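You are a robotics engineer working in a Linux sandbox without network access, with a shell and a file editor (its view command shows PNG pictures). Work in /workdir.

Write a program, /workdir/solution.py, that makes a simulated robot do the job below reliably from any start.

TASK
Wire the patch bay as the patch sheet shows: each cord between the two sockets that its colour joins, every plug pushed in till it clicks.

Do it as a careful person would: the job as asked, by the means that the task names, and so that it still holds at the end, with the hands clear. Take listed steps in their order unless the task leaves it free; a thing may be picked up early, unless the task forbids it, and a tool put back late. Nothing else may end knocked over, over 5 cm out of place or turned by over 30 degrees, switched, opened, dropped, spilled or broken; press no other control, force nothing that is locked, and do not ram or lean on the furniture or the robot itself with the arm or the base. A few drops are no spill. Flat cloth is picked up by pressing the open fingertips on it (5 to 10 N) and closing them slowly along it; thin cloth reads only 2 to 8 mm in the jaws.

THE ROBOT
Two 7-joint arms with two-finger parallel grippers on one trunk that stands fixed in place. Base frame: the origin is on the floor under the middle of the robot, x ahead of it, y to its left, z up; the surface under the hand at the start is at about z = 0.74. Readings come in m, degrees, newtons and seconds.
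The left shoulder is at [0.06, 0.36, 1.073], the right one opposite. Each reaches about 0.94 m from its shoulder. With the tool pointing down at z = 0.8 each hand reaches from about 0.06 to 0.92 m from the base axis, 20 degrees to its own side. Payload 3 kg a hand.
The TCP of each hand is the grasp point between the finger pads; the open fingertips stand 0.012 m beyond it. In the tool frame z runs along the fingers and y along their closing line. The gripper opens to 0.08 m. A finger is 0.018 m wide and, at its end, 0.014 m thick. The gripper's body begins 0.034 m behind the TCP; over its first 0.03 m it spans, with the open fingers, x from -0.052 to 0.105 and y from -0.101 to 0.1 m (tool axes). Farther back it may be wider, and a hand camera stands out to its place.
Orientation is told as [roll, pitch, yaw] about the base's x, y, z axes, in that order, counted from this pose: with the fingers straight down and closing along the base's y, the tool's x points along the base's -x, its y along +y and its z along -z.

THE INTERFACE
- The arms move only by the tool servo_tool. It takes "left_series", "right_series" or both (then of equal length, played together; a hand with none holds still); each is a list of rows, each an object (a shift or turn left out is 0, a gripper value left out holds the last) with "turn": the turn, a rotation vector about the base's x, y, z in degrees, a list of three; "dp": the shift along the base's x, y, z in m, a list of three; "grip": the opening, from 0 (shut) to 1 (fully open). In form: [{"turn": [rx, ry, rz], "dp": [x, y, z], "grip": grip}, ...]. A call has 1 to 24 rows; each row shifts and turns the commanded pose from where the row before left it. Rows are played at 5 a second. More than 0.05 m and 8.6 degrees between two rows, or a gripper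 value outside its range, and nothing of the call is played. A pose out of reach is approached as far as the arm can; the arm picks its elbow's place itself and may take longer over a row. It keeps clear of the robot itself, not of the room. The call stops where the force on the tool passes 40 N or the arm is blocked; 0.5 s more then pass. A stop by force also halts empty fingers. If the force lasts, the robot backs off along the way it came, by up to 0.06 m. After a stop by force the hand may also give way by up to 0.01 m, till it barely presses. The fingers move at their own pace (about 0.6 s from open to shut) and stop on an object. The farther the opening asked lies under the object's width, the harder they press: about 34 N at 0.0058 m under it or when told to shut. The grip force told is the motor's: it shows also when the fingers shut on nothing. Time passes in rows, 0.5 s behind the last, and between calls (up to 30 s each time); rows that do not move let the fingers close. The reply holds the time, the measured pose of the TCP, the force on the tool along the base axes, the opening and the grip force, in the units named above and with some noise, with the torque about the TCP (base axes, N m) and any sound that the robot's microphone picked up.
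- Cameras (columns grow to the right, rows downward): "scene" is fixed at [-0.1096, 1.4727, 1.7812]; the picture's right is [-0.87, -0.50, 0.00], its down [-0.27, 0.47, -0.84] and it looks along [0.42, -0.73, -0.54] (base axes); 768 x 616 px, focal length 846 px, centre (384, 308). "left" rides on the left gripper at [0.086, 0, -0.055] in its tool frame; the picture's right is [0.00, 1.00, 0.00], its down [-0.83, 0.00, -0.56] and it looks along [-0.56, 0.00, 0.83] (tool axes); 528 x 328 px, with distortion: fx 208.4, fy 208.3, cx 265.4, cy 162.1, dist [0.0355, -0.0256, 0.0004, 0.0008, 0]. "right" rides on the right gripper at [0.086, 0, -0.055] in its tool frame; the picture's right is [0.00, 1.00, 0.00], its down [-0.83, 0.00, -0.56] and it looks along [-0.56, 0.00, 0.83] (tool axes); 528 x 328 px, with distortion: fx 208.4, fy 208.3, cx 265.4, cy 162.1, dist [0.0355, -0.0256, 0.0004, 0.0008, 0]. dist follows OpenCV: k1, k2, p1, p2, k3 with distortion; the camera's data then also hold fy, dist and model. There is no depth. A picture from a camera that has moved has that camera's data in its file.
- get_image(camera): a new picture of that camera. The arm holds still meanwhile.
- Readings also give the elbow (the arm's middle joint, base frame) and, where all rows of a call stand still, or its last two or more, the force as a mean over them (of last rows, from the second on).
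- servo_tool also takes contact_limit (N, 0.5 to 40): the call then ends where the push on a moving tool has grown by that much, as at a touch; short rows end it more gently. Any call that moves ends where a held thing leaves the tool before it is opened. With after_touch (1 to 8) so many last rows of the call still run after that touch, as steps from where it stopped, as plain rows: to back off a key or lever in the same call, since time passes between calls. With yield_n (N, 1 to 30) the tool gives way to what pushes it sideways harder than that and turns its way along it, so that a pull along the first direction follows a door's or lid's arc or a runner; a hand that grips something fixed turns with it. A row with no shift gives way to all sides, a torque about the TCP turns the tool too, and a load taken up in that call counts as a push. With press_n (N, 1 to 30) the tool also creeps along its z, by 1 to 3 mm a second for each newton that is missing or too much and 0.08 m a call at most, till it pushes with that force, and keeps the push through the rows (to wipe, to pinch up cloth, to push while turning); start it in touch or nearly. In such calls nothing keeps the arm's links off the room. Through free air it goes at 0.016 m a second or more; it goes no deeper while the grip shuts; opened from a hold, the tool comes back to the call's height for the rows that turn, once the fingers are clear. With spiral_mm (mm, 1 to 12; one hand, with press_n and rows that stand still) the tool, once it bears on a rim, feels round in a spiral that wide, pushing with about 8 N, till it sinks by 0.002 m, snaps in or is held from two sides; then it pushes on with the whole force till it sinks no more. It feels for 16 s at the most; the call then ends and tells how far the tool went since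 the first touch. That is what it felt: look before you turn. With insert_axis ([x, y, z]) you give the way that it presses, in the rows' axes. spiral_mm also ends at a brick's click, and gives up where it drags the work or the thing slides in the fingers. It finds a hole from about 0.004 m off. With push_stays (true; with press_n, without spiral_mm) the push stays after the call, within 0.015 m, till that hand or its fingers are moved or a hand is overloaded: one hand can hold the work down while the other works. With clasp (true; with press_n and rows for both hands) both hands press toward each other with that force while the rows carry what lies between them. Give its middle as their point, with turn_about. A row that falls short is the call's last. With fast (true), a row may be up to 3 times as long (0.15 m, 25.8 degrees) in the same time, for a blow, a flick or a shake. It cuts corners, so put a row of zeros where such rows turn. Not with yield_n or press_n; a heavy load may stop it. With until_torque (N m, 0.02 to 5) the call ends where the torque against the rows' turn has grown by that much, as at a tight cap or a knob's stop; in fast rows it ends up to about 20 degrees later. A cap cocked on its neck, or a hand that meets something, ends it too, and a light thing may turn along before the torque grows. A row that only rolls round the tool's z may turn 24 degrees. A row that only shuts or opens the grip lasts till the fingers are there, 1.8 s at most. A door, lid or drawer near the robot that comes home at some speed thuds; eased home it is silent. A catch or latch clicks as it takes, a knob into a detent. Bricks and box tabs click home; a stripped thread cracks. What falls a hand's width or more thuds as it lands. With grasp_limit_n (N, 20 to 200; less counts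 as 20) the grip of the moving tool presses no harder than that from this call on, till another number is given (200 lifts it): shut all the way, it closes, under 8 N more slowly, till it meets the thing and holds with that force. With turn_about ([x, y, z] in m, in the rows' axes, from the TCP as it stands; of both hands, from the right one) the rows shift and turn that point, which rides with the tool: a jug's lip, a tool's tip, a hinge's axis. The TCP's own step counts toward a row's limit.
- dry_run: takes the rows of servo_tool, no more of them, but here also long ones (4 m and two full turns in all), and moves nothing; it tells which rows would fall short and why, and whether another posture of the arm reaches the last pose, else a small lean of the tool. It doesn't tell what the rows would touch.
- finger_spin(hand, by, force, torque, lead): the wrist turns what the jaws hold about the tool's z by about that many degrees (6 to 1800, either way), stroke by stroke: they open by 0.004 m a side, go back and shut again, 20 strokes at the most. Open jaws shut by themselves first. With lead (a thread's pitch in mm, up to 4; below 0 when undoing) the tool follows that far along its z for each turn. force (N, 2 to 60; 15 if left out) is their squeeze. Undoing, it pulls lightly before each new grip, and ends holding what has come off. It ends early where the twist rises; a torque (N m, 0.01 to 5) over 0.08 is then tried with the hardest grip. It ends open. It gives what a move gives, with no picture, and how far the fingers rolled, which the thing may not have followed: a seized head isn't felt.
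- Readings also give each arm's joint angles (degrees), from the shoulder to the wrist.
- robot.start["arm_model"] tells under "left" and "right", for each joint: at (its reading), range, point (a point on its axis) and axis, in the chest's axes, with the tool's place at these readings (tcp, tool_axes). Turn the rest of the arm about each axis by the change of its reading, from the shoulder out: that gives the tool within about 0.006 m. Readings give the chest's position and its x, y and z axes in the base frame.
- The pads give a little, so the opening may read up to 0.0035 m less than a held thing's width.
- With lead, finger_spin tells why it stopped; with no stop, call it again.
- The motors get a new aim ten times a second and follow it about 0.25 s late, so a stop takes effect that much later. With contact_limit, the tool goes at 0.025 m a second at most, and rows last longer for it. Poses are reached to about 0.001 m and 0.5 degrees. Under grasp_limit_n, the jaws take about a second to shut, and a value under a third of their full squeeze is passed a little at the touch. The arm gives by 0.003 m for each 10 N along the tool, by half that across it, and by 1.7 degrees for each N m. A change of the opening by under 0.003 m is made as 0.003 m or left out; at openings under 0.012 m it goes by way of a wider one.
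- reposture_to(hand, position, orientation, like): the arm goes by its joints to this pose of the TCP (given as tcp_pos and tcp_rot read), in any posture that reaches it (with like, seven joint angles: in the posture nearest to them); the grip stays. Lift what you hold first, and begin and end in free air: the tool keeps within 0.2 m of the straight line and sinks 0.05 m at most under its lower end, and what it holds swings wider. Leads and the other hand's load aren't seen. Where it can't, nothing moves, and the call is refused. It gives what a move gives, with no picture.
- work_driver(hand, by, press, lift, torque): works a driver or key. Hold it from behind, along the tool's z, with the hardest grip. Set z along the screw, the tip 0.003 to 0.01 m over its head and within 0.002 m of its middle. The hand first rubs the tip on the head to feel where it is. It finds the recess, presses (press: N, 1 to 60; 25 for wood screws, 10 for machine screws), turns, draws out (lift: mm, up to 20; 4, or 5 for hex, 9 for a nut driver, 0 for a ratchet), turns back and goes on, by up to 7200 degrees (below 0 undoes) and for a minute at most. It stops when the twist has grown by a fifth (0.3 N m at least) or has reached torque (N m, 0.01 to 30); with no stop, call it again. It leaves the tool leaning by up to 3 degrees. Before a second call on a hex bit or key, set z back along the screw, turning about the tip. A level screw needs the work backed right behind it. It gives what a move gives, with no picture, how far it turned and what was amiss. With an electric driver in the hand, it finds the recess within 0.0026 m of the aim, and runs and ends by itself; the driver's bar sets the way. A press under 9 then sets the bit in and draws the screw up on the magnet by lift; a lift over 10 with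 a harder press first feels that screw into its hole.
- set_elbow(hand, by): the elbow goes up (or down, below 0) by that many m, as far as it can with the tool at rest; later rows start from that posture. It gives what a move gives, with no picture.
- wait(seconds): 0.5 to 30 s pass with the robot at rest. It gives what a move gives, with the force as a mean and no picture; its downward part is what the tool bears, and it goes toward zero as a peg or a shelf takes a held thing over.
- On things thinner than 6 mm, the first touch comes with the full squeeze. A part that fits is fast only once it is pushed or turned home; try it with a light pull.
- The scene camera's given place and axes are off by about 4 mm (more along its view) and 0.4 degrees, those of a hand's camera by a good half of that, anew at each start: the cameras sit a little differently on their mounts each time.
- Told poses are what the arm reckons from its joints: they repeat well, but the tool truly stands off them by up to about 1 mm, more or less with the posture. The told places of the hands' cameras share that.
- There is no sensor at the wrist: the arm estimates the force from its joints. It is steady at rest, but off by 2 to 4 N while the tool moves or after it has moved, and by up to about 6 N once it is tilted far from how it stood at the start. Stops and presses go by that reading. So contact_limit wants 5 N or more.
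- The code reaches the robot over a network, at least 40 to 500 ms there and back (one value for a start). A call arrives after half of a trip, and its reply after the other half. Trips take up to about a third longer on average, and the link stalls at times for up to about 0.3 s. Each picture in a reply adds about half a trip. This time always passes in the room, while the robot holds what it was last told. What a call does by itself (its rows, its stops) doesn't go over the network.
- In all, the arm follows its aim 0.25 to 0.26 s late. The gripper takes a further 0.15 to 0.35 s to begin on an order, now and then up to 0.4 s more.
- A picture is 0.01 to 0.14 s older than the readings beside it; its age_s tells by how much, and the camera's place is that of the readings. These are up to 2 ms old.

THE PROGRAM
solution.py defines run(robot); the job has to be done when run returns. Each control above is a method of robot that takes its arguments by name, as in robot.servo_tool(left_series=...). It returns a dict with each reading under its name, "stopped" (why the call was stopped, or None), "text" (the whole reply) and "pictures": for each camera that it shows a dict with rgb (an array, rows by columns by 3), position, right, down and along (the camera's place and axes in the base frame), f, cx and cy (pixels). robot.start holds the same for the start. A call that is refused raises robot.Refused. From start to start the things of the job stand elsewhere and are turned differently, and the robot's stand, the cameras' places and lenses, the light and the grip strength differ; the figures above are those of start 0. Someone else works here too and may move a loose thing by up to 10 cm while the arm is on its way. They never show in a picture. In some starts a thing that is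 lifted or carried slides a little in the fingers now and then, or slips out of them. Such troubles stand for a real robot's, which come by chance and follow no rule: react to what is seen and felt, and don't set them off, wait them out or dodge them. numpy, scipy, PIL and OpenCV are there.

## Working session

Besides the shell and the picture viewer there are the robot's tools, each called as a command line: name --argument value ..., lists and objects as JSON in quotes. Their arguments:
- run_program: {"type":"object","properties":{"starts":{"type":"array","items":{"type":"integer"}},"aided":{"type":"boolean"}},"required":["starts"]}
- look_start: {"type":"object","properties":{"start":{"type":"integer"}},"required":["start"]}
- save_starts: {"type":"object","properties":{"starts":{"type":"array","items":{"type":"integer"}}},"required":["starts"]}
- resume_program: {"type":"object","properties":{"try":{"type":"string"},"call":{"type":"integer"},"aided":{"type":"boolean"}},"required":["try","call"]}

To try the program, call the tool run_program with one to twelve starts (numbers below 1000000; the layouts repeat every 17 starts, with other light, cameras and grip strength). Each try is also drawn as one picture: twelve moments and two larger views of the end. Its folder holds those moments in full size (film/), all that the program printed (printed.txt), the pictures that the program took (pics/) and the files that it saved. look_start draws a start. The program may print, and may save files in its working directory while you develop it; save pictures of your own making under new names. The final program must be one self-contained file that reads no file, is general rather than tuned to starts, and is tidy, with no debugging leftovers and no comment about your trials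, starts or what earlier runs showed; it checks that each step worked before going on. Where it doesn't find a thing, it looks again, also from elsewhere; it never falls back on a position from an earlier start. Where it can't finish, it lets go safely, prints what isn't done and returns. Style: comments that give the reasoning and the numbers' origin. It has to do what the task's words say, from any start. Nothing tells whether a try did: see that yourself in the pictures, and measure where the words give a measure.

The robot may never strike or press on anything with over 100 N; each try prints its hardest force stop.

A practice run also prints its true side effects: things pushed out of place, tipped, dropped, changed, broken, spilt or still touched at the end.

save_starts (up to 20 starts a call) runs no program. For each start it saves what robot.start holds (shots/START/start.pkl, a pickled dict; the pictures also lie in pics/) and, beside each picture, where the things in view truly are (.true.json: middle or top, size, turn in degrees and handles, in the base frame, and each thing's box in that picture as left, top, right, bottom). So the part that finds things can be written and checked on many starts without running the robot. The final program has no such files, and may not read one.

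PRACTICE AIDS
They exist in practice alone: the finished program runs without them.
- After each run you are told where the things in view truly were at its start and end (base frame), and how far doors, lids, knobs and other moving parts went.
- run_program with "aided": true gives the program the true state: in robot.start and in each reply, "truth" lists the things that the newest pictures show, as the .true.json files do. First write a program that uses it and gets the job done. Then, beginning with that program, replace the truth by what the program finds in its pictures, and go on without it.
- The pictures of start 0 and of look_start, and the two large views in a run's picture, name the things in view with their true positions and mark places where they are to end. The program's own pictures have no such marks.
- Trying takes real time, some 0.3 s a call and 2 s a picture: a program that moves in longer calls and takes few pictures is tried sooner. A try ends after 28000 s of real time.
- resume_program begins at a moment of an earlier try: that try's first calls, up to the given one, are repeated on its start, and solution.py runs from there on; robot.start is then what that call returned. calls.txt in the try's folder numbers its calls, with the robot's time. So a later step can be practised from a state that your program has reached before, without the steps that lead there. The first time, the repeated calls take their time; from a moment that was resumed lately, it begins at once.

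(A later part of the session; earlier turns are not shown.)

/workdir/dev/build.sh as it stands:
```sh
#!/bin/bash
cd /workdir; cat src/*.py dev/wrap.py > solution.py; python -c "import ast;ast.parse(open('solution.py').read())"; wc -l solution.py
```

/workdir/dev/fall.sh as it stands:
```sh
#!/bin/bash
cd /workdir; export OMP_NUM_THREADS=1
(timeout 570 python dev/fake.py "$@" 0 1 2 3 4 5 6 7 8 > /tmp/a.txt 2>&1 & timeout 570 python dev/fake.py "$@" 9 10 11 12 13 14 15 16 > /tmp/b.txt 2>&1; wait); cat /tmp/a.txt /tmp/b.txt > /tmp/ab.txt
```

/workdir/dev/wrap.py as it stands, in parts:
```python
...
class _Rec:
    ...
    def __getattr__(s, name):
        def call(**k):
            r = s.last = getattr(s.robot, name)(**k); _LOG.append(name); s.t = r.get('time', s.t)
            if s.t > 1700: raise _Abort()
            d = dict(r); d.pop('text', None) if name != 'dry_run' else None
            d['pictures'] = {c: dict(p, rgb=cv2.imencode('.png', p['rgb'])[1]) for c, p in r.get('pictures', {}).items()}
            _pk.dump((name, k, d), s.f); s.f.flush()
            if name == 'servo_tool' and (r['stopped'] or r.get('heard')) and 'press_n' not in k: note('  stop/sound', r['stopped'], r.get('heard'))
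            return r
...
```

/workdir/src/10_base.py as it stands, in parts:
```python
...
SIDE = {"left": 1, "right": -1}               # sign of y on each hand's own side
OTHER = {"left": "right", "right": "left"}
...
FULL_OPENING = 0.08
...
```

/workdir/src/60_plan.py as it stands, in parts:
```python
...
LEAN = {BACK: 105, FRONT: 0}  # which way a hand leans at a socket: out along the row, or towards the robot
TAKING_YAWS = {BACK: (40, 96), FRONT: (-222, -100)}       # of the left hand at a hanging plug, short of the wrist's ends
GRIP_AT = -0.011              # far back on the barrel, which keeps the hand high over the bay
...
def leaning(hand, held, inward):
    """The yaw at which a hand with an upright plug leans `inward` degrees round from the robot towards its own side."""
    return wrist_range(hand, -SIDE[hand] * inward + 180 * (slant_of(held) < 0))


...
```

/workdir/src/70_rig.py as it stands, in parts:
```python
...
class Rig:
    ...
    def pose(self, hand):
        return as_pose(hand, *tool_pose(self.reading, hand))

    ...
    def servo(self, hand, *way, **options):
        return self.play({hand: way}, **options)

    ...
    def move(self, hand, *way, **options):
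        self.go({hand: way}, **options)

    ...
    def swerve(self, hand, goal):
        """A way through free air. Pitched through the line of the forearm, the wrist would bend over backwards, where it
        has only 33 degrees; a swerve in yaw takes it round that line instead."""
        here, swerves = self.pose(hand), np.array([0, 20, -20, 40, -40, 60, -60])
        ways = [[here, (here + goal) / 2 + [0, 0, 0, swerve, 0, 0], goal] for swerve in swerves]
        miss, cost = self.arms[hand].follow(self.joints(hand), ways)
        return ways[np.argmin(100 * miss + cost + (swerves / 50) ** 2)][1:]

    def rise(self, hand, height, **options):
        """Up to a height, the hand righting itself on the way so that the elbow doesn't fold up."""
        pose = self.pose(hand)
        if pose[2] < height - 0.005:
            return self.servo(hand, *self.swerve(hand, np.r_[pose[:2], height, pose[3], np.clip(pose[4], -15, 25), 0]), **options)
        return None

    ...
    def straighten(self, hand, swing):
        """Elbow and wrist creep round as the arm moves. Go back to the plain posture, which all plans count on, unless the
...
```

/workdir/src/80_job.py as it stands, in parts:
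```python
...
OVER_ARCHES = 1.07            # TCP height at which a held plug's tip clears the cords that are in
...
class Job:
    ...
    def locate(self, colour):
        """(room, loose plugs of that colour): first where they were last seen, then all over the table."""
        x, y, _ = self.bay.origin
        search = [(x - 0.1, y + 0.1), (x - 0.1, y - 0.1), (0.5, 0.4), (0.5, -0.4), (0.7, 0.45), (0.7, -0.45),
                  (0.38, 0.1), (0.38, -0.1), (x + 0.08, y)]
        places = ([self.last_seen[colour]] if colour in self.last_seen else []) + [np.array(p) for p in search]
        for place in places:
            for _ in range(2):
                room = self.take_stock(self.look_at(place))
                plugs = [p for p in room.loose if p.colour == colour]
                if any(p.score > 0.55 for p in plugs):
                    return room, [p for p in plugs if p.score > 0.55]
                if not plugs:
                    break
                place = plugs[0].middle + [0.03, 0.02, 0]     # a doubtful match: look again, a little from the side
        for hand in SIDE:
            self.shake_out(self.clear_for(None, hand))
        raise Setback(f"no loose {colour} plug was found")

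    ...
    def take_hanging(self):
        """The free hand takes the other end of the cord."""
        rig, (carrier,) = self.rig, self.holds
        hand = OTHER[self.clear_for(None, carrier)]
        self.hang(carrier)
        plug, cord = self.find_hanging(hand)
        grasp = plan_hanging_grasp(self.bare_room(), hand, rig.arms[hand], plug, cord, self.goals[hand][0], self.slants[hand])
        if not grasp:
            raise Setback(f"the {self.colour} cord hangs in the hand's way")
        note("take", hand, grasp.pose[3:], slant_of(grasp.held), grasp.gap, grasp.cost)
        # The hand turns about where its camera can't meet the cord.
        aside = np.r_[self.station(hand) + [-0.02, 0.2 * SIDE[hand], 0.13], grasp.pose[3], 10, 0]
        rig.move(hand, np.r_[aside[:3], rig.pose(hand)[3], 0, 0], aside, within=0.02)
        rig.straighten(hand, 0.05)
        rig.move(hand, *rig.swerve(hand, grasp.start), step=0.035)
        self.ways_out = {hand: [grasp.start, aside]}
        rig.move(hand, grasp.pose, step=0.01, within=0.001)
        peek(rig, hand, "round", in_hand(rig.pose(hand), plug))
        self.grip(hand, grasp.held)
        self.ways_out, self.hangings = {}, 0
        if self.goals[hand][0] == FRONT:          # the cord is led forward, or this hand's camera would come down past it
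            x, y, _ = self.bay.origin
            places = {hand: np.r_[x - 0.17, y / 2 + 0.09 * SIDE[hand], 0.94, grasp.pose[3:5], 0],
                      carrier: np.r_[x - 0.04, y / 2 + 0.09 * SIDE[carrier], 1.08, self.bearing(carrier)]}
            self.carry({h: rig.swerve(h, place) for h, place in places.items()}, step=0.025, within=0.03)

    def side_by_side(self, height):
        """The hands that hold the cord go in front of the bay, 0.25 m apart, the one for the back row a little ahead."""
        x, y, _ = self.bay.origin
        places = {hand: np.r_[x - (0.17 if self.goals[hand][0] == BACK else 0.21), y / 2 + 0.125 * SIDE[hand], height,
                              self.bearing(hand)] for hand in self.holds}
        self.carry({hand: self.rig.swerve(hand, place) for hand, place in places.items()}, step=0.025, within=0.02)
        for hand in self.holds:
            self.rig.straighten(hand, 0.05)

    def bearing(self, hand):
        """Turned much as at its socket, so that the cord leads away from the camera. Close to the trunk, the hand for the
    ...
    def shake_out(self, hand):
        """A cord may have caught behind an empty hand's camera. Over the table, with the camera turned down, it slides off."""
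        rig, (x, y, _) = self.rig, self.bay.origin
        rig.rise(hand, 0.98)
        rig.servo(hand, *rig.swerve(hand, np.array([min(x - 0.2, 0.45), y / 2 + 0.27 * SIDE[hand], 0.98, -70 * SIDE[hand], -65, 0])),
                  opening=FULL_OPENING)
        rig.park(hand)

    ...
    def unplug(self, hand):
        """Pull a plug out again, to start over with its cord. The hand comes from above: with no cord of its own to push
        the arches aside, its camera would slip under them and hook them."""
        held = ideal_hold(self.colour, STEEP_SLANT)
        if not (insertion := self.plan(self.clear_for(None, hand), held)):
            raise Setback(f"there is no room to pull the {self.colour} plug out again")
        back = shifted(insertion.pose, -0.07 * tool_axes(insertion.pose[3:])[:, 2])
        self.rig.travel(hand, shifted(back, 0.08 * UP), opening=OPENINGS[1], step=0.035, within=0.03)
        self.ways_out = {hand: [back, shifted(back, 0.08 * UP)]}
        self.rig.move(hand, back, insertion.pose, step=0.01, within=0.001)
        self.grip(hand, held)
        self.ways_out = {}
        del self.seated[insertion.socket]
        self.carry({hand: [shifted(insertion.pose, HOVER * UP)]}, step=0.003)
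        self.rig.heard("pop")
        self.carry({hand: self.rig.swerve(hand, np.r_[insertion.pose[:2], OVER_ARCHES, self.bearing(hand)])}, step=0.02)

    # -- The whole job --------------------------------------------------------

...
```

```bash
cd /workdir && cat dev/a2.py; python dev/a2.py $(ls runs | grep 017_) | cut -c1-150 | awk 'NR<=130'
```

```text
from data import *
import re
# all hanging grasps: plan, truth at 'round' and 'taken', width
for run in sys.argv[1:]:
    N=open(glob.glob(f'runs/{run}*')[0]+'/notes.txt').read().split('\n'); colour='?'
    for j,l in enumerate(N):
        w=l.split()
        if len(w)>3 and w[2]=='pick': colour=w[3]
        if len(w)>3 and w[2]=='take':
            nxt=N[j+1:j+7]; k=next((i for i,x in enumerate(nxt) if ' grip ' in x),None)
            if k is None: print(run[-2:],w[0],colour,'no grip'); continue
            f=lambda tag,xs:next((np.round(np.array(re.search(r'\[(.*)\]',x)[1].split(),float)).astype(int).tolist()+x.split()[-2:] for x in xs if 'true '+tag in x),None)
            ang=np.round(np.array(re.search(r'\[(.*)\]',l)[1].split(),float)).astype(int)
            width=float(nxt[k].split()[-1])
            print(run[-2:],w[0],colour[:3],w[3][0],*ang,'|',w[-3],'%.0f'%(float(w[-2])*1e3),'|',*(f('round',nxt[:k]) or '-'),'|',*(f('taken',nxt[k:k+2]) or '-'),'| %.1f'%(width*1e3),'MISS' if not .0115<width<.0155 else '')
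17 #48 gre l 24 40 11 | -66 15 | - | - | 0.0 MISS
17 #72 gre l 82 72 -23 | -66 22 | 1 -1 -1 25 24 | -1 0 0 11 10 | 13.3 
17 #134 blu l -167 70 -18 | -74 15 | 1 -1 0 13 14 | -1 0 -1 7 7 | 12.9 
17 #232 blu r -92 46 -21 | -58 19 | 1 2 0 17 17 | 1 1 0 17 17 | 13.3 
17 #293 whi r -79 66 -4 | -66 18 | 1 2 1 3 2 | 1 0 1 2 2 | 12.9 
17 #353 yel l 92 60 2 | -58 17 | - | - | 13.3 
17 #413 red r 159 73 -6 | -74 29 | 2 -2 1 3 2 | -1 1 1 2 2 | 12.9 
17 #471 ora l -143 73 7 | -74 32 | -1 -1 1 3 2 | -2 0 0 2 2 | 13.3 
18 #49 gre r 158 73 -8 | -74 30 | 1 1 -1 3 3 | -2 0 -1 1 2 | 13.7 
18 #109 blu l -202 67 -39 | -58 22 | 1 0 1 37 33 | -1 0 1 19 20 | 13.7 
18 #129 blu r -73 28 -16 | -66 16 | 1 -1 0 40 39 | 1 0 -2 39 39 | 13.3 
18 #235 blu r 129 52 -25 | -58 22 | 1 1 -1 15 15 | -5 0 -1 15 15 | 13.3 
18 #295 whi r -72 70 3 | -66 19 | -1 -1 -1 4 4 | -4 0 -1 4 4 | 13.3 
18 #354 yel l 80 66 6 | -66 15 | - | - | 13.3 
18 #415 red r 176 76 -5 | -74 19 | 1 0 -1 3 2 | -1 0 -1 3 2 | 13.3 
18 #473 ora l -162 73 3 | -74 31 | 2 1 0 2 1 | -1 -1 1 1 2 | 13.3 
19 #51 gre r 152 78 -13 | -74 27 | 0 -1 1 5 5 | -2 0 2 5 5 | 13.0 
19 #110 blu r -82 66 -7 | -66 15 | 1 1 0 3 3 | 1 0 0 3 3 | 13.0 
19 #176 blu l -153 64 13 | -74 19 | 0 0 0 14 11 | -2 0 0 12 11 | 13.0 
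19 #234 whi r -78 67 -4 | -66 15 | 1 0 -1 4 2 | -2 0 -1 1 2 | 13.2 
19 #293 yel l 99 65 10 | -66 17 | - | - | 13.2 
20 #50 gre l 24 43 10 | -58 22 | 0 -17 10 16 14 | -1 1 9 18 16 | 12.8 
21 #49 gre l 54 73 -22 | -66 23 | 2 0 1 10 10 | -1 0 0 11 10 | 13.4 
21 #108 blu r -90 74 -1 | -66 20 | 1 -1 0 12 11 | -1 0 1 11 8 | 13.3 
21 #175 blu l -168 38 15 | -58 18 | 1 0 0 19 19 | 3 0 -1 22 22 | 13.4 
21 #237 whi r -78 67 -3 | -66 14 | 0 0 0 3 2 | -1 0 0 1 2 | 13.4 
21 #257 whi r -65 70 11 | -66 22 | 1 -1 0 5 5 | -2 0 1 6 5 | 13.4 
21 #354 whi l -157 43 9 | -58 21 | 2 2 0 15 14 | -2 0 -1 16 16 | 13.5 
21 #413 yel l 83 66 9 | -66 15 | - | - | 13.3 
21 #474 red r 161 76 -4 | -74 19 | 1 0 -1 3 3 | -1 0 -1 3 3 | 13.3 
21 #493 red l 93 53 22 | -58 21 | 1 -1 0 12 13 | -1 0 0 14 13 | 13.3 
21 #551 ora l -161 74 4 | -74 31 | 1 0 0 2 1 | -1 0 0 1 1 | 13.3 
21 #576 ora r -95 52 -24 | -58 22 | 1 0 0 14 15 | -1 0 0 15 15 | 13.4 
21 #645 ora r -93 56 -21 | -58 20 | 1 -1 0 11 12 | 0 0 -1 12 12 | 13.3 
22 #51 gre r 157 76 -8 | -74 21 | 1 0 -1 3 3 | -1 0 0 4 3 | 13.0 
22 #123 blu r -97 65 -8 | -66 16 | 0 -1 -1 3 3 | -4 0 4 3 3 | 12.8 
22 #183 whi r -88 48 -17 | -58 20 | 0 -2 0 15 14 | -3 0 0 14 14 | 13.0 
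22 #248 yel l 92 59 2 | -58 16 | - | - | 13.0 
22 #326 red r 165 77 0 | -74 23 | 1 1 -1 4 3 | -2 0 -1 4 3 | 12.8 
22 #400 ora l -161 74 4 | -74 31 | 0 1 0 2 1 | 0 0 0 1 1 | 12.8 
23 #50 gre l 86 64 13 | -66 19 | 0 0 -2 5 6 | -4 0 1 5 6 | 13.3 
23 #112 blu r -20 41 -6 | -66 16 | - | - | 0.0 MISS
23 #135 blu r -73 68 18 | -66 18 | 2 1 1 23 23 | 2 1 1 8 7 | 13.3 
23 #174 blu r -24 42 -9 | -66 20 | - | - | 0.0 MISS
23 #198 blu r -71 72 20 | -66 23 | 3 1 1 23 23 | 1 0 1 10 9 | 13.3 
23 #260 blu l -191 29 5 | -66 21 | 0 -2 -1 38 37 | 2 -1 -10 42 37 | 13.7 
23 #318 blu l -160 41 5 | -58 19 | 1 0 0 18 18 | -1 0 -2 18 18 | 13.3 
23 #380 blu l -153 69 13 | -74 18 | 0 -1 0 8 7 | -3 0 0 7 7 | 13.0 
23 #437 whi r -74 69 1 | -66 19 | 1 2 0 3 3 | -1 0 0 3 3 | 13.3 
23 #497 yel l 81 66 6 | -66 14 | - | - | 13.0 
23 #562 red r 143 71 -7 | -74 28 | 3 -2 1 4 3 | 0 0 0 3 3 | 13.3 
23 #627 ora l -161 73 4 | -74 31 | 0 0 0 3 1 | -1 -1 0 1 1 | 13.3 
23 #686 ora l -152 70 14 | -66 26 | 0 -1 0 7 7 | -2 0 0 6 7 | 13.3 
23 #705 ora l -151 69 15 | -66 24 | 2 0 0 8 7 | -1 0 0 7 7 | 13.3 
24 #118 gre r 160 72 -5 | -74 29 | 1 0 0 3 2 | 0 0 0 2 2 | 13.2 
24 #141 gre l 89 55 16 | -58 21 | 1 0 0 10 9 | 0 0 1 10 9 | 13.0 
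24 #244 blu l -159 76 6 | -74 28 | 2 1 0 2 2 | 2 1 0 3 3 | 13.2 
25 #65 gre l 80 67 6 | -66 16 | 0 -1 0 2 2 | -1 0 0 3 3 | 13.2 
25 #102 gre r 138 53 -14 | -58 21 | 0 1 0 10 9 | -4 -1 0 9 9 | 13.2 
25 #167 blu r -26 36 -13 | -66 8 | - | - | 0.0 MISS
25 #191 blu r -16 36 -2 | -66 10 | - | - | 0.0 MISS
25 #215 blu r -21 39 -3 | -66 22 | - | - | 0.0 MISS
25 #240 blu r -54 28 -9 | -58 21 | - | - | 0.0 MISS
25 #281 blu r -52 46 61 | -66 9 | 0 0 0 54 54 | 0 0 -4 37 38 | 13.2 
25 #353 whi r -95 67 -6 | -66 14 | 0 1 -1 3 2 | -3 0 0 3 2 | 13.2 
25 #415 yel l 82 65 7 | -66 16 | - | - | 13.2 
25 #477 red r 154 53 -13 | -58 17 | 0 1 0 4 4 | -3 0 0 9 9 | 13.2 
26 #51 gre l 59 61 -1 | -58 16 | 1 0 0 3 3 | -3 0 1 3 3 | 13.4 
26 #105 blu l -162 72 5 | -58 23 | 1 0 0 15 15 | -1 1 0 13 14 | 13.3 
26 #142 blu r -86 48 -14 | -58 20 | 1 0 0 13 13 | -1 0 0 13 13 | 13.3 
26 #202 whi r -91 69 -1 | -66 18 | 1 1 0 3 3 | -4 0 0 3 3 | 13.3 
26 #335 whi l -172 71 -7 | -58 19 | 0 0 0 13 14 | -2 0 0 13 14 | 13.3 
27 #49 gre l 44 70 -17 | -66 18 | 2 0 1 15 15 | -1 0 1 9 8 | 13.3 
27 #113 blu l -165 72 0 | -74 30 | 1 1 0 2 2 | -1 0 0 2 2 | 13.3 
27 #136 blue no grip
27 #155 blu r -84 52 -11 | -58 21 | 1 -1 0 8 9 | -2 0 0 8 8 | 13.3 
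27 #209 blu l -158 31 9 | -58 19 | 0 1 1 29 28 | -2 0 0 29 28 | 13.3 
27 #278 whi r -72 70 3 | -66 17 | 0 -1 0 4 4 | -3 -1 0 4 4 | 13.3 
27 #303 whi l -137 46 16 | -58 22 | 1 1 0 15 16 | -6 0 -4 19 16 | 13.3 
27 #361 whi l -152 48 16 | -58 19 | 0 2 0 13 14 | -2 1 -2 15 14 | 13.3 
27 #400 whi r -93 50 -22 | -58 20 | 0 -2 -1 16 15 | -2 -1 -1 15 15 | 13.3 
27 #471 yel l 81 66 6 | -66 15 | - | - | 13.3 
27 #534 red r 142 72 -8 | -74 30 | 1 1 -1 3 3 | -1 0 -1 2 3 | 13.3 
28 #51 gre r 141 72 -9 | -74 29 | 1 1 -1 3 4 | 0 0 0 3 4 | 12.9 
28 #118 blu l -158 67 -10 | -58 21 | 1 0 0 9 10 | -1 0 0 11 10 | 13.3 
28 #182 whi r -90 58 -18 | -58 18 | 0 0 0 3 2 | -3 -1 -1 11 10 | 13.4 
28 #242 yel l 93 57 4 | -58 18 | - | - | 13.0 
28 #318 yel r 160 44 -7 | -58 21 | - | - | 13.2 
28 #372 yel l 96 42 27 | -58 18 | - | - | 13.2 
28 #457 red r 158 76 -7 | -74 18 | 2 1 -1 3 2 | 0 0 0 2 2 | 13.2 
28 #519 red r 143 74 -23 | -74 19 | 1 0 -2 5 6 | 0 0 -1 6 6 | 13.2 
28 #579 ora l -160 73 5 | -74 31 | 1 0 0 2 2 | -1 -1 -1 2 2 | 13.0 
```

```bash
cd /workdir && python - <<'EOF'
def sub(path, old, new):
    s=open(path).read(); assert s.count(old)==1,(path,old,s.count(old)); open(path,'w').write(s.replace(old,new))
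sub('src/80_job.py','''        rig.servo(hand, *rig.swerve(hand, np.array([min(x - 0.2, 0.45), y / 2 + 0.27 * SIDE[hand], 0.98, -70 * SIDE[hand], -65, 0])),
                  opening=FULL_OPENING)
''','''        down = np.array([min(x - 0.19, 0.46), y / 2 + 0.27 * SIDE[hand], 0.98, -95 * SIDE[hand], -62, 0])
        rig.servo(hand, *rig.swerve(hand, down), opening=FULL_OPENING)
''')
sub('src/60_plan.py','BACK: (40, 96)','BACK: (36, 100)')
EOF
bash dev/fall.sh -f 0.12; grep -vE "q7 -20[4-8]|elbow 1.000|q4 171|missed the|slipped out" /tmp/ab.txt | cut -c1-170 | head -150
```

```text
    94 blue Trying again: the left hand did not arrive (the held thing left the tool).
    220 yellow Trying again: the yellow cord hangs in the hand's way.
    227 yellow Trying again: the right hand did not arrive (the held thing left the tool).
    244 yellow Trying again: the right hand did not arrive (the held thing left the tool).
    429 orange All cords are wired.
== 0: calls 429 sim 1253 cpu 18
      orange l take_hanging miss 0.019 394 [0.44 0.19 0.86] [-177   18   -2] [  19    2   -2  157  -57    9 -104]
    146 white Trying again: the white cord hangs in the hand's way.
    158 white Trying again: the white cord hangs in the hand's way.
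    286 yellow Trying again: the right hand did not arrive (the held thing left the tool).
    465 orange All cords are wired.
== 1: calls 465 sim 1356 cpu 19
      yellow l recover/shake_out hands 7.338 271 [0.55 0.31 1.02] [-41  -9   0] [ 11  -8  -7 138   6  43 -40]
      yellow l recover/shake_out/park/rise hands 6.706 243 [0.46 0.32 1.03] [-95 -15   0] [ 22 -23 -21 148   8  54 -97]
      yellow l recover/shake_out/rise hands 6.556 286 [0.48 0.05 0.98] [78 25  0] [ 22   1  10 134  36  42  83]
    339 orange All cords are wired.
== 2: calls 339 sim 984 cpu 13
    165 blue Trying again: the left arm's joints would throw it off its way.
    330 yellow Trying again: the left hand did not arrive (the held thing left the tool).
    379 yellow Trying again: the left arm's joints would throw it off its way.
    379 yellow Trying again: the left arm's joints would throw it off its way.
    379 yellow Trying again: the left arm's joints would throw it off its way.
    379 yellow Trying again: the left arm's joints would throw it off its way.
    666 orange All cords are wired.
== 3: calls 666 sim 1886 cpu 28
      blue l take_hanging q5 -164.000 154 [0.54 0.07 0.94] [-179   78   22] [ 113   39  -74  141 -164   42   34]
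      blue l take_hanging miss 0.039 154 [0.54 0.07 0.94] [-179   78   22] [ 113   39  -74  141 -164   42   34]
      blue l let_go/side_by_side q5 -160.662 155 [0.54 0.07 0.94] [-175   73   20] [ 114   38  -75  139 -161   32   33]
      blue l let_go/side_by_side q6 -33.000 155 [0.51 0.1  0.93] [-180   23    0] [  81   33  -59  111 -149  -33    8]
      blue l let_go/side_by_side miss 0.017 155 [0.51 0.1  0.93] [-180   23    0] [  81   33  -59  111 -149  -33    8]
      blue l let_go/side_by_side/straighten swing 1.000 157 [0.51 0.1  0.93] [-180   23    0] [  75   29  -49  110 -161  -31   19]
      blue l take_hanging/hang stray 1.000 164 [0.51 0.1  0.93] [-180   23    0] [  75   29  -49  110 -161  -31   19]
      yellow l take_hanging/hang stray 1.000 379 [0.74 0.06 1.07] [60 46  0] [ 6 51 13 49 34 94 74]
      red l recover/shake_out hands 6.817 548 [0.6  0.22 1.02] [-10   2   0] [ 16   6  -1 118   0  58   5]
      red l take_hanging/find_hanging hands 7.126 577 [0.48 0.03 0.94] [-94 -25   0] [  86    9  -51  135   53   37 -101]
      orange r plug_in_first/side_by_side/straighten swing 1.000 631 [ 0.54 -0.15  1.07] [-60  66   0] [-138  -16  138  112   62  103   44]
      orange r plug_in_first miss 0.018 631 [ 0.74 -0.27  1.07] [-74  66   0] [-164  -49  137   67   84  118   56]
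    207 yellow Trying again: the right hand did not arrive (the held thing left the tool).
    376 orange All cords are wired.
== 4: calls 376 sim 1108 cpu 18
      yellow l take_hanging/find_hanging hands 6.697 226 [0.42 0.06 0.94] [-94 -25   0] [ 62  -4 -24 149  44  28 -95]
    60 green Trying again: the right hand did not arrive (the held thing left the tool).
    419 orange All cords are wired.
== 5: calls 419 sim 1198 cpu 19
    135 blue Trying again: the right hand did not arrive (the held thing left the tool).
    396 orange All cords are wired.
== 6: calls 396 sim 1146 cpu 19
    292 red Trying again: the red cord hangs in the hand's way.
    388 orange All cords are wired.
== 7: calls 388 sim 1140 cpu 19
      yellow l recover/shake_out q4 173.611 211 [0.4  0.27 0.98] [-43 -23   0] [ 30 -36 -22 174  -2  22 -31]
      red l recover/shake_out hands 9.218 282 [0.49 0.33 1.01] [-54 -19   0] [ 13 -20 -12 153  19  36 -68]
      red l recover/shake_out/park/rise hands 9.538 284 [0.42 0.32 1.03] [-95 -15   0] [ 18 -31 -18 155   7  56 -96]
      red l recover/shake_out/park hands 8.392 285 [0.41 0.34 1.04] [-88 -14   0] [ 15 -34 -17 156   5  56 -90]
      red l take_hanging/find_hanging hands 6.992 303 [0.42 0.11 0.94] [-94 -25   0] [ 49  -8 -17 153  43  29 -99]
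    327 orange Trying again: the left hand did not arrive (the held thing left the tool).
    371 orange All cords are wired.
== 8: calls 371 sim 1081 cpu 17
      red r take_hanging miss 0.023 278 [ 0.44 -0.19  0.86] [181  17   2] [  20    2   -2  157  -56    8 -109]
    302 yellow Trying again: the yellow cord hangs in the hand's way.
    542 orange All cords are wired.
== 9: calls 542 sim 1560 cpu 21
      green l take_hanging/find_hanging hands 6.573 49 [0.42 0.03 0.94] [-94 -25   0] [ 77  -1 -36 146  45  27 -93]
      yellow l take_hanging/hang q7 115.868 297 [0.5  0.07 1.11] [ 60 -34   0] [ 42  -1   2 116 -34  77 116]
    101 blue Trying again: the right hand did not arrive (the held thing left the tool).
    398 orange All cords are wired.
== 10: calls 398 sim 1159 cpu 16
      blue r pick q6 -14.872 108 [ 0.57 -0.32  0.76] [ -7 -20   0] [ 23  36 -26 137 -47 -15  59]
      blue r pick/grip/set_opening q6 -14.872 109 [ 0.57 -0.32  0.76] [ -7 -20   0] [ 23  36 -26 137 -47 -15  59]
    253 red Trying again: the left hand did not arrive (the held thing left the tool).
    428 orange All cords are wired.
== 11: calls 428 sim 1262 cpu 18
      white r recover/shake_out q4 172.210 154 [ 0.4  -0.24  0.98] [ 45 -22   0] [ 36 -35 -24 172  -4  21 -28]
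      red l take_hanging/hang q7 115.551 338 [0.5  0.07 1.11] [ 60 -34   0] [ 16  -1  29 116 -33  77 116]
    264 red Trying again: the left hand did not arrive (the held thing left the tool).
    363 orange All cords are wired.
== 12: calls 363 sim 1043 cpu 15
    202 yellow Trying again: the right hand did not arrive (the held thing left the tool).
    215 yellow Trying again: the right hand did not arrive (the held thing left the tool).
    266 yellow Trying again: the yellow cord hangs in the hand's way.
    328 red Trying again: the right hand did not arrive (the held thing left the tool).
    430 orange All cords are wired.
== 13: calls 430 sim 1264 cpu 18
      white l take_hanging/hang q7 -209.000 131 [0.42 0.58 1.2 ] [-176  -14    0] [ -49  -17   18  115   -2   93 -209]
      white l take_hanging/hang miss 0.012 131 [0.41 0.53 1.2 ] [-181  -14   -1] [ -44  -23   18  121    0   94 -209]
      yellow l take_hanging/find_hanging q4 172.913 235 [0.36 0.12 0.94] [-55 -25   0] [ 56 -20 -16 173  21   3 -36]
      yellow l recover/shake_out q4 172.827 195 [0.4  0.29 0.98] [-41 -21   0] [ 28 -37 -25 173  -8  25 -29]
      yellow l recover/shake_out hands 8.863 256 [0.49 0.35 1.01] [-42 -18   0] [ 23 -23 -25 155   5  33 -48]
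      yellow l recover/shake_out/park/rise hands 9.640 258 [0.42 0.34 1.03] [-95 -15   0] [ 33 -36 -36 154  -6  57 -89]
      yellow l recover/shake_out/park hands 8.606 259 [0.42 0.36 1.04] [-88 -14   0] [ 28 -38 -34 155  -7  57 -83]
      yellow l take_hanging/find_hanging hands 6.932 277 [0.42 0.13 0.94] [-94 -25   0] [ 58 -11 -30 155  37  29 -98]
    144 white Trying again: the white cord hangs in the hand's way.
    374 orange All cords are wired.
== 14: calls 374 sim 1105 cpu 18
    155 blue Trying again: the right hand did not arrive (the held thing left the tool).
    171 blue Trying again: the right hand did not arrive (the held thing left the tool).
    627 orange All cords are wired.
== 15: calls 627 sim 1794 cpu 30
      blue l take_hanging/find_hanging hands 7.373 210 [0.47 0.08 0.94] [-94 -25   0] [  61    1  -29  143   45   33 -100]
      blue l take_hanging hands 6.553 211 [0.48 0.11 0.92] [-110  -19    0] [  59    4  -32  139   34   40 -110]
      blue l take_hanging miss 0.017 213 [0.43 0.16 0.86] [-181   24    3] [  31    7  -12  150 -101    4  -62]
      red l recover/shake_out hands 8.500 515 [0.5  0.3  1.01] [-50 -23   0] [ 25 -21 -20 154  18  30 -60]
      red l recover/shake_out/park/rise hands 8.880 517 [0.42 0.29 1.03] [-95 -15   0] [ 28 -32 -24 155   3  54 -89]
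      red l recover/shake_out/park hands 7.745 518 [0.41 0.31 1.04] [-88 -14   0] [ 24 -35 -22 156   1  55 -83]
    388 orange All cords are wired.
== 16: calls 388 sim 1111 cpu 18
      white l pick/travel q7 -209.000 157 [0.52 0.4  1.03] [-216  -24   -2] [   0    0    1  124  -15   76 -209]
      white l pick/travel miss 0.020 157 [0.52 0.4  1.03] [-216  -24   -2] [   0    0    1  124  -15   76 -209]
```

```bash
cd /workdir && python dev/fake.py -v -f 0.12 -t 374 384 l 3 2>&1 | grep -A14 "^374 " | cut -c1-330
```

```text
374 er/shake_out/park/straighten [0.36 0.55 1.15] [0 0 0] [-10 -39 -18 142 -12  77 -21]
375                unplug/travel [0.75 0.11 0.94] [75 46  0] [ 2 46 11 75 41 70 67]
376                       unplug [0.74 0.06 0.82] [75 46  0] [ 6 58 12 73 43 59 62]
377      unplug/grip/set_opening [0.74 0.06 0.82] [75 46  0] [ 6 58 12 73 43 59 62]
#377 grip 0.0135
378                       unplug [0.74 0.06 0.85] [75 46  0] [ 6 54 12 75 42 61 64]
379                       unplug [0.74 0.06 1.07] [60 46  0] [ 6 51 13 49 34 94 74]
#379 stray left [ 0.7396  0.0605  1.07   60.     46.     -0.    ] [array([ 0.7396,  0.0605,  1.07  , 22.    ,  6.    ,  0.    ]), array([  0.5849,   0.0605,   1.2   ,  22.    , -34.    ,   0.    ]), array([  0.5075,   0.0696,   1.2   ,  60.    , -34.    ,   0.    ])] [ 5.8396 50.5582 13.3145 49.3928 34.0039 93.5803 73.779 ]
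    379 yellow Trying again: the left arm's joints would throw it off its way.
#379 stray left [ 0.7396  0.0605  1.07   60.     46.     -0.    ] [array([ 0.7396,  0.0605,  1.07  , 22.    ,  6.    ,  0.    ]), array([  0.6099,   0.0605,   1.2   ,  11.    , -34.    ,   0.    ]), array([  0.545 ,   0.0046,   1.2   ,   0.    , -34.    ,   0.    ])] [ 5.8396 50.5582 13.3145 49.3928 34.0039 93.5803 73.779 ]
    379 yellow Trying again: the left arm's joints would throw it off its way.
#379 stray left [ 0.7396  0.0605  1.07   60.     46.     -0.    ] [array([ 0.7396,  0.0605,  1.07  , 22.    ,  6.    ,  0.    ]), array([  0.5849,   0.0605,   1.2   , -19.    , -34.    ,   0.    ]), array([  0.5075,  -0.0603,   1.2   , -60.    , -34.    ,   0.    ])] [ 5.8396 50.5582 13.3145 49.3928 34.0039 93.5803 73.779 ]
    379 yellow Trying again: the left arm's joints would throw it off its way.
#379 stray left [ 0.7396  0.0605  1.07   60.     46.     -0.    ] [array([ 0.7396,  0.0605,  1.07  , 22.    ,  6.    ,  0.    ]), array([  0.5849,   0.0605,   1.2   ,  22.    , -34.    ,   0.    ]), array([  0.5075,   0.0696,   1.2   ,  60.    , -34.    ,   0.    ])] [ 5.8396 50.5582 13.3145 49.3928 34.0039 93.5803 73.779 ]
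    379 yellow Trying again: the left arm's joints would throw it off its way.
```

```bash
cd /workdir && python - <<'EOF'
def sub(path, old, new):
    s=open(path).read(); assert s.count(old)==1,(path,old,s.count(old)); open(path,'w').write(s.replace(old,new))
J='src/80_job.py'
sub(J,'''        down = np.array([min(x - 0.19, 0.46), y / 2 + 0.27 * SIDE[hand], 0.98, -95 * SIDE[hand], -62, 0])
''','''        aside = max(SIDE[hand] * y / 2 + 0.27, SIDE[hand] * rig.pose(OTHER[hand])[1] + 0.3)
        down = np.array([min(x - 0.19, 0.46), aside * SIDE[hand], 0.98, -95 * SIDE[hand], -62, 0])
''')
sub(J,'''            x, y, _ = self.bay.origin
            places = {hand: np.r_[x - 0.17, y / 2 + 0.09 * SIDE[hand], 0.94, grasp.pose[3:5], 0],
                      carrier: np.r_[x - 0.04, y / 2 + 0.09 * SIDE[carrier], 1.08, self.bearing(carrier)]}
''','''            x, y = min(self.bay.origin[0] - 0.17, 0.47), self.bay.origin[1] / 2
            places = {hand: np.r_[x, y + 0.09 * SIDE[hand], 0.92, grasp.pose[3], min(grasp.pose[4], 58), 0],
                      carrier: np.r_[x + 0.13, y + 0.09 * SIDE[carrier], OVER_ARCHES, self.bearing(carrier)]}
''')
sub(J,'''self.bearing(hand)])}, step=0.02)

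    # -- The whole''','''self.bearing(hand)])}, step=0.02, within=0.03)
        self.side_by_side(OVER_ARCHES)

    # -- The whole''')
EOF
bash dev/fall.sh -f 0.12; grep -vE "q7 -20[4-8]|elbow 1.000|q4 17[12]|missed the|slipped out|held thing left|find_hanging hands" /tmp/ab.txt | cut -c1-170 | head -150
```

```text
    221 yellow Trying again: the yellow cord hangs in the hand's way.
    321 yellow Trying again: the yellow cord hangs in the hand's way.
    495 orange All cords are wired.
== 0: calls 495 sim 1437 cpu 24
      white l take_hanging/hang q7 -209.000 168 [0.47 0.39 1.2 ] [-189   -6    0] [ -49  -30   35  122   14   89 -209]
      orange r plug_in_first/side_by_side/straighten swing 1.000 459 [ 0.49 -0.07  1.07] [-60  66   0] [-112  -11  122  121   67   95   46]
    450 orange All cords are wired.
== 1: calls 450 sim 1311 cpu 22
      red r recover q5 -164.000 311 [0.42 0.01 0.81] [209  64  -3] [ 118   49  -57  140 -164   37   42]
      red r recover miss 0.081 311 [ 0.43 -0.03  0.83] [191  46 -11] [  87   23  -41  138 -164   19   21]
      red r recover q6 -30.425 312 [ 0.45 -0.12  0.87] [211  10   0] [  46   24  -19  118 -164  -30  -14]
      red r recover/shake_out/rise miss 0.079 313 [ 0.49 -0.1   0.98] [208  22   0] [  63   15  -37  114 -164  -33  -11]
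      red r recover/shake_out/rise q5 -164.000 313 [ 0.45 -0.11  0.9 ] [210  11  -1] [  49   21  -22  117 -164  -33  -13]
      red r recover/shake_out/rise q6 -33.000 313 [ 0.45 -0.11  0.9 ] [210  11  -1] [  49   21  -22  117 -164  -33  -13]
      red r recover/shake_out miss 0.208 314 [ 0.6  -0.13  0.99] [124   9 -27] [  50   25  -34   99 -158  -33   60]
      red r recover/shake_out q5 -164.000 314 [ 0.5  -0.09  0.98] [200  23  -1] [  67   18  -41  112 -164  -33   -2]
      red r recover/shake_out q6 -33.000 314 [ 0.5  -0.09  0.98] [200  23  -1] [  67   18  -41  112 -164  -33   -2]
      red r recover/shake_out/park/rise miss 0.209 315 [ 0.65 -0.24  1.05] [ 89 -19 -31] [  -5   19   12   96 -164  -33   91]
      red r recover/shake_out/park/rise q6 -33.000 315 [ 0.54 -0.25  0.94] [ 91 -40 -15] [ -48   33   46  118 -146  -33   57]
      red r recover/shake_out/park/rise q5 -164.000 315 [ 0.62 -0.24  1.02] [ 89 -22 -25] [ -19   20   27  101 -164  -33   89]
      red r recover/shake_out/park miss 0.392 316 [ 0.47 -0.7   1.29] [ 19 -22 -57] [-111  -27   58  102 -161  -33  119]
      red r recover/shake_out/park q5 -164.000 316 [ 0.64 -0.25  1.06] [ 82 -20 -29] [  -1   15    7  100 -164  -33   97]
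      red r recover/shake_out/park q6 -33.000 316 [ 0.64 -0.25  1.06] [ 82 -20 -29] [  -1   15    7  100 -164  -33   97]
      red r recover/shake_out/park q7 119.000 316 [ 0.6  -0.29  1.1 ] [ 59 -28 -25] [  26    5  -24  107 -164  -33  119]
    378 orange All cords are wired.
== 2: calls 378 sim 1102 cpu 18
    402 orange All cords are wired.
== 3: calls 402 sim 1145 cpu 19
      orange r plug_in_first/side_by_side/straighten swing 1.000 365 [ 0.54 -0.15  1.07] [-60  66   0] [-138  -16  138  112   62  103   44]
      orange r plug_in_first miss 0.018 366 [ 0.74 -0.27  1.07] [-74  66   0] [-164  -49  137   67   84  118   56]
      orange r plug_in_first/insert/release miss 0.033 374 [ 0.74 -0.29  0.88] [-73  66   0] [-164  -70  133   63   93  116   44]
    348 orange All cords are wired.
== 4: calls 348 sim 1042 cpu 17
    367 orange All cords are wired.
== 5: calls 367 sim 1050 cpu 17
    398 orange All cords are wired.
== 6: calls 398 sim 1146 cpu 19
      red l take_hanging miss 0.012 294 [0.54 0.09 1.11] [60 33  0] [-83 -11  98 112  43  81  61]
    374 orange All cords are wired.
== 7: calls 374 sim 1102 cpu 19
    413 orange All cords are wired.
== 8: calls 413 sim 1202 cpu 19
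      red r take_hanging miss 0.023 286 [ 0.44 -0.19  0.86] [181  17   2] [  20    2   -2  157  -56    8 -109]
    306 yellow Trying again: the yellow cord hangs in the hand's way.
    496 orange All cords are wired.
== 9: calls 496 sim 1442 cpu 24
      yellow l take_hanging/hang q7 115.614 351 [0.5  0.07 1.11] [ 60 -34   0] [ 22  -1  23 116 -33  77 116]
    374 orange All cords are wired.
== 10: calls 374 sim 1081 cpu 18
      blue r pick q6 -14.872 108 [ 0.57 -0.32  0.76] [ -7 -20   0] [ 23  36 -26 137 -47 -15  59]
      blue r pick/grip/set_opening q6 -14.872 109 [ 0.57 -0.32  0.76] [ -7 -20   0] [ 23  36 -26 137 -47 -15  59]
      red l plug_in_first/side_by_side/straighten swing 1.000 289 [0.49 0.1  1.07] [60 66  0] [-111  -10  119  122   65   96   45]
    384 orange All cords are wired.
== 11: calls 384 sim 1143 cpu 20
      blue r plug_in_first/side_by_side/straighten swing 1.000 106 [ 0.44 -0.15  1.07] [-60  58   0] [-142    8  151  135   49   83   49]
      orange l take_hanging hands 6.340 347 [0.48 0.06 0.92] [-110  -19    0] [  42    7  -10  136   33   38 -104]
    359 orange All cords are wired.
== 12: calls 359 sim 1039 cpu 17
    284 yellow Trying again: the yellow cord hangs in the hand's way.
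    460 orange All cords are wired.
== 13: calls 460 sim 1367 cpu 22
      white r take_hanging q7 117.114 200 [ 0.39 -0.1   0.87] [-99  10   0] [ 45   1  -5 156  23  17 117]
      white l plug_in_second/insert/release/park miss 0.046 267 [ 0.39 -0.02  1.05] [-141   -8    1] [-65  18 115 131 -10  57 -85]
    347 orange All cords are wired.
== 14: calls 347 sim 1013 cpu 17
    284 red Trying again: the red cord hangs in the hand's way.
    325 red Trying again: the red cord hangs in the hand's way.
    436 orange All cords are wired.
== 15: calls 436 sim 1283 cpu 22
    379 orange All cords are wired.
== 16: calls 379 sim 1105 cpu 19
      white l pick/travel q7 -209.000 156 [0.52 0.4  1.03] [-216  -24   -2] [  -3    0    4  124  -15   76 -209]
      white l pick/travel miss 0.020 156 [0.52 0.4  1.03] [-216  -24   -2] [  -3    0    4  124  -15   76 -209]
```

```bash
cd /workdir && python - <<'EOF'
def sub(path, old, new):
    s=open(path).read(); assert s.count(old)==1,(path,old,s.count(old)); open(path,'w').write(s.replace(old,new))
J='src/80_job.py'
sub(J,'''        rig.move(hand, *rig.swerve(hand, grasp.start), step=0.035)
        self.ways_out = {hand: [grasp.start, aside]}
''','''        way = rig.swerve(hand, grasp.start)
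        rig.move(hand, *way, step=0.035)
        self.ways_out = {hand: [*way[::-1], aside]}
''')
sub(J,'''        for hand in self.holds:
            self.rig.straighten(hand, 0.05)
''','''        for hand in self.holds:
            self.rig.straighten(hand, 0.1)
''')
sub(J,'''        rig.rise(hand, 0.98)
''','''        rig.rise(hand, 0.98)
        rig.straighten(hand, 0.1)
''')
EOF
bash dev/fall.sh -f 0.12; grep -vE "q7 -20[4-8]|elbow 1.000|q4 17[12]|missed the|slipped out|held thing left|find_hanging hands|All cords" /tmp/ab.txt | cut -c1-170 | head -150;  bash dev/fall.sh -f 0.07; grep -vE "q7 -20[4-8]|elbow 1.000|q4 17[12]|missed the|slipped out|held thing left|find_hanging hands|All cords|^==" /tmp/ab.txt | cut -c1-170 | head -150
```

```text
== 0: calls 466 sim 1370 cpu 22
      white l take_hanging/hang q7 -209.000 168 [0.47 0.39 1.2 ] [-189   -6    0] [ -49  -30   35  122   14   89 -209]
      orange l take_hanging miss 0.019 423 [0.44 0.19 0.86] [-177   18   -2] [  19    2   -2  157  -57    9 -104]
== 1: calls 370 sim 1074 cpu 18
== 2: calls 388 sim 1120 cpu 18
== 3: calls 409 sim 1156 cpu 19
      orange r plug_in_first/side_by_side/straighten swing 1.000 364 [ 0.54 -0.15  1.07] [-60  66   0] [-138  -16  138  112   62  103   44]
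      orange r plug_in_first miss 0.018 365 [ 0.74 -0.27  1.07] [-74  66   0] [-164  -49  137   67   84  118   56]
== 4: calls 348 sim 1042 cpu 17
== 5: calls 366 sim 1047 cpu 16
== 6: calls 396 sim 1147 cpu 18
      red l take_hanging miss 0.012 296 [0.54 0.09 1.11] [60 33  0] [-83 -11  98 112  43  81  61]
== 7: calls 358 sim 1040 cpu 17
== 8: calls 383 sim 1110 cpu 17
      red r take_hanging miss 0.023 273 [ 0.44 -0.19  0.86] [181  17   2] [  20    2   -2  157  -56    8 -109]
== 9: calls 417 sim 1196 cpu 19
== 10: calls 374 sim 1081 cpu 17
      blue r pick q6 -14.872 108 [ 0.57 -0.32  0.76] [ -7 -20   0] [ 23  36 -26 137 -47 -15  59]
      blue r pick/grip/set_opening q6 -14.872 109 [ 0.57 -0.32  0.76] [ -7 -20   0] [ 23  36 -26 137 -47 -15  59]
== 11: calls 363 sim 1062 cpu 18
      yellow r pick q7 -209.000 174 [ 0.4  -0.43  0.79] [190 -24   0] [  44   23  -47  149   17   41 -209]
      yellow r pick/grip/set_opening q7 -209.000 176 [ 0.4  -0.43  0.76] [190 -24   0] [  34   27  -36  147   18   36 -209]
== 12: calls 359 sim 1039 cpu 17
== 13: calls 482 sim 1421 cpu 22
      white r take_hanging q7 117.114 205 [ 0.39 -0.1   0.87] [-99  10   0] [ 45   1  -5 156  23  17 117]
      white r take_hanging/hang q7 119.000 280 [ 0.5  -0.02  1.17] [-60 -34   0] [-14  10  68 100 -40  92 119]
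      white r take_hanging/hang miss 0.022 280 [ 0.5  -0.02  1.11] [-55 -34  -3] [ -9  11  62 107 -41  85 119]
== 14: calls 342 sim 1004 cpu 16
    285 red Trying again: the red cord hangs in the hand's way.
== 15: calls 405 sim 1199 cpu 21
== 16: calls 440 sim 1276 cpu 21
      white l pick/travel q7 -209.000 156 [0.52 0.4  1.03] [-216  -24   -2] [  -3    0    4  124  -15   76 -209]
      white l pick/travel miss 0.020 156 [0.52 0.4  1.03] [-216  -24   -2] [  -3    0    4  124  -15   76 -209]
      orange l take_hanging hands 6.522 392 [0.49 0.09 0.92] [-110  -19    0] [  47    7  -18  136   34   40 -108]
    252 yellow Trying again: the yellow cord hangs in the hand's way.
      yellow l recover/shake_out/rise hands 7.414 252 [0.4  0.1  0.98] [-55 -15   0] [ 27 -17  11 157  17  27 -32]
      yellow l recover/shake_out hands 6.598 253 [0.41 0.12 0.98] [-62 -19   0] [ 31 -19   4 159  24  25 -48]
      orange r take_hanging/hang q7 118.026 499 [ 0.51 -0.04  1.11] [-60 -34   0] [  6   4  41 110 -36  80 118]
    96 blue Trying again: the blue cord hangs in the hand's way.
    109 blue Trying again: the blue cord hangs in the hand's way.
      red r take_hanging q5 -164.000 306 [0.47 0.02 0.87] [204  71  -7] [ 117   47  -64  136 -164   37   39]
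      red r take_hanging miss 0.061 306 [ 0.47 -0.02  0.9 ] [190  63 -15] [ 112   26  -67  140 -164   29   24]
      red r plug_in_first/side_by_side miss 0.089 307 [ 0.48 -0.12  1.04] [163  26  -1] [ 164   25 -130  147   -1   31 -128]
      red r plug_in_first/side_by_side/straighten swing 1.000 309 [ 0.45 -0.08  1.07] [179  20   0] [ 164   30 -127  143   17   40 -155]
      red r take_hanging miss 0.013 241 [ 0.44 -0.17  0.86] [184  17   2] [  24    4   -4  156  -54    7 -112]
      red r take_hanging miss 0.023 277 [ 0.44 -0.19  0.86] [181  17   2] [  20    2   -2  157  -56    8 -109]
    167 blue Trying again: the blue cord hangs in the hand's way.
    198 yellow Trying again: the yellow cord hangs in the hand's way.
      blue r pick q6 -14.175 66 [ 0.57 -0.32  0.76] [ -7 -20   0] [ 20  34 -20 140 -29 -14  42]
      blue r pick/grip/set_opening q6 -14.175 67 [ 0.57 -0.32  0.76] [ -7 -20   0] [ 20  34 -20 140 -29 -14  42]
      yellow r pick q7 -209.000 153 [ 0.4  -0.43  0.79] [190 -24   0] [  44   23  -47  149   17   41 -209]
      yellow r pick/grip/set_opening q7 -209.000 155 [ 0.4  -0.43  0.76] [190 -24   0] [  34   27  -36  147   18   36 -209]
    145 white Trying again: the white cord hangs in the hand's way.
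    253 red Trying again: the red cord hangs in the hand's way.
      white l pick/travel q7 -209.000 127 [0.52 0.4  1.03] [-216  -24   -2] [   8    0   -7  124  -15   76 -209]
      white l pick/travel miss 0.020 127 [0.52 0.4  1.03] [-216  -24   -2] [   8    0   -7  124  -15   76 -209]
```

```bash
cd /workdir && python - <<'EOF'
def sub(path, old, new):
    s=open(path).read(); assert s.count(old)==1,(path,old,s.count(old)); open(path,'w').write(s.replace(old,new))
J='src/80_job.py'
sub(J,'0.92, grasp.pose[3], min(grasp.pose[4], 58), 0]','0.92, leaning(hand, grasp.held, 15), min(grasp.pose[4], 58), 0]')
sub('src/60_plan.py','FRONT: (-222, -100)','FRONT: (-198, -100)')
sub('dev/wrap.py','s.t > 1700','s.t > 1750')
sub('dev/wrap.py',"and 'press_n' not in k:","and 'press_n' not in k and not (k.get('contact_limit') in (8, 28, 31) and 'as much as' in str(r['stopped'])):")
EOF
bash dev/fall.sh -f 0.07; grep -vE "q7 -20[4-9]|elbow 1.000|q4 17[12]|missed the|slipped out|held thing left|find_hanging hands|All cords|^==" /tmp/ab.txt | cut -c1-170 | head -50; grep -c "All cords" /tmp/ab.txt; bash dev/build.sh; python -c "import solution"; cp -r src old/src_020
```

```text
    252 yellow Trying again: the yellow cord hangs in the hand's way.
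      yellow l recover/shake_out/rise hands 7.414 252 [0.4  0.1  0.98] [-55 -15   0] [ 27 -17  11 157  17  27 -32]
      yellow l recover/shake_out hands 6.598 253 [0.41 0.12 0.98] [-62 -19   0] [ 31 -19   4 159  24  25 -48]
    97 blue Trying again: the blue cord hangs in the hand's way.
    110 blue Trying again: the blue cord hangs in the hand's way.
      red r take_hanging miss 0.013 241 [ 0.44 -0.17  0.86] [184  17   2] [  24    4   -4  156  -54    7 -112]
      yellow l recover/shake_out q4 173.340 204 [0.4  0.27 0.98] [-44 -22   0] [ 32 -37 -25 173  -6  22 -30]
      red r take_hanging miss 0.023 272 [ 0.44 -0.19  0.86] [181  17   2] [  20    2   -2  157  -56    8 -109]
    167 blue Trying again: the blue cord hangs in the hand's way.
    270 white Trying again: the white cord hangs in the hand's way.
    191 yellow Trying again: the yellow cord hangs in the hand's way.
      blue r pick q6 -14.175 66 [ 0.57 -0.32  0.76] [ -7 -20   0] [ 20  34 -20 140 -29 -14  42]
      blue r pick/grip/set_opening q6 -14.175 67 [ 0.57 -0.32  0.76] [ -7 -20   0] [ 20  34 -20 140 -29 -14  42]
    146 white Trying again: the white cord hangs in the hand's way.
    257 red Trying again: the red cord hangs in the hand's way.
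      white l pick/travel miss 0.020 127 [0.52 0.4  1.03] [-216  -24   -2] [   9    0   -7  124  -15   76 -209]
17
1841 solution.py
```

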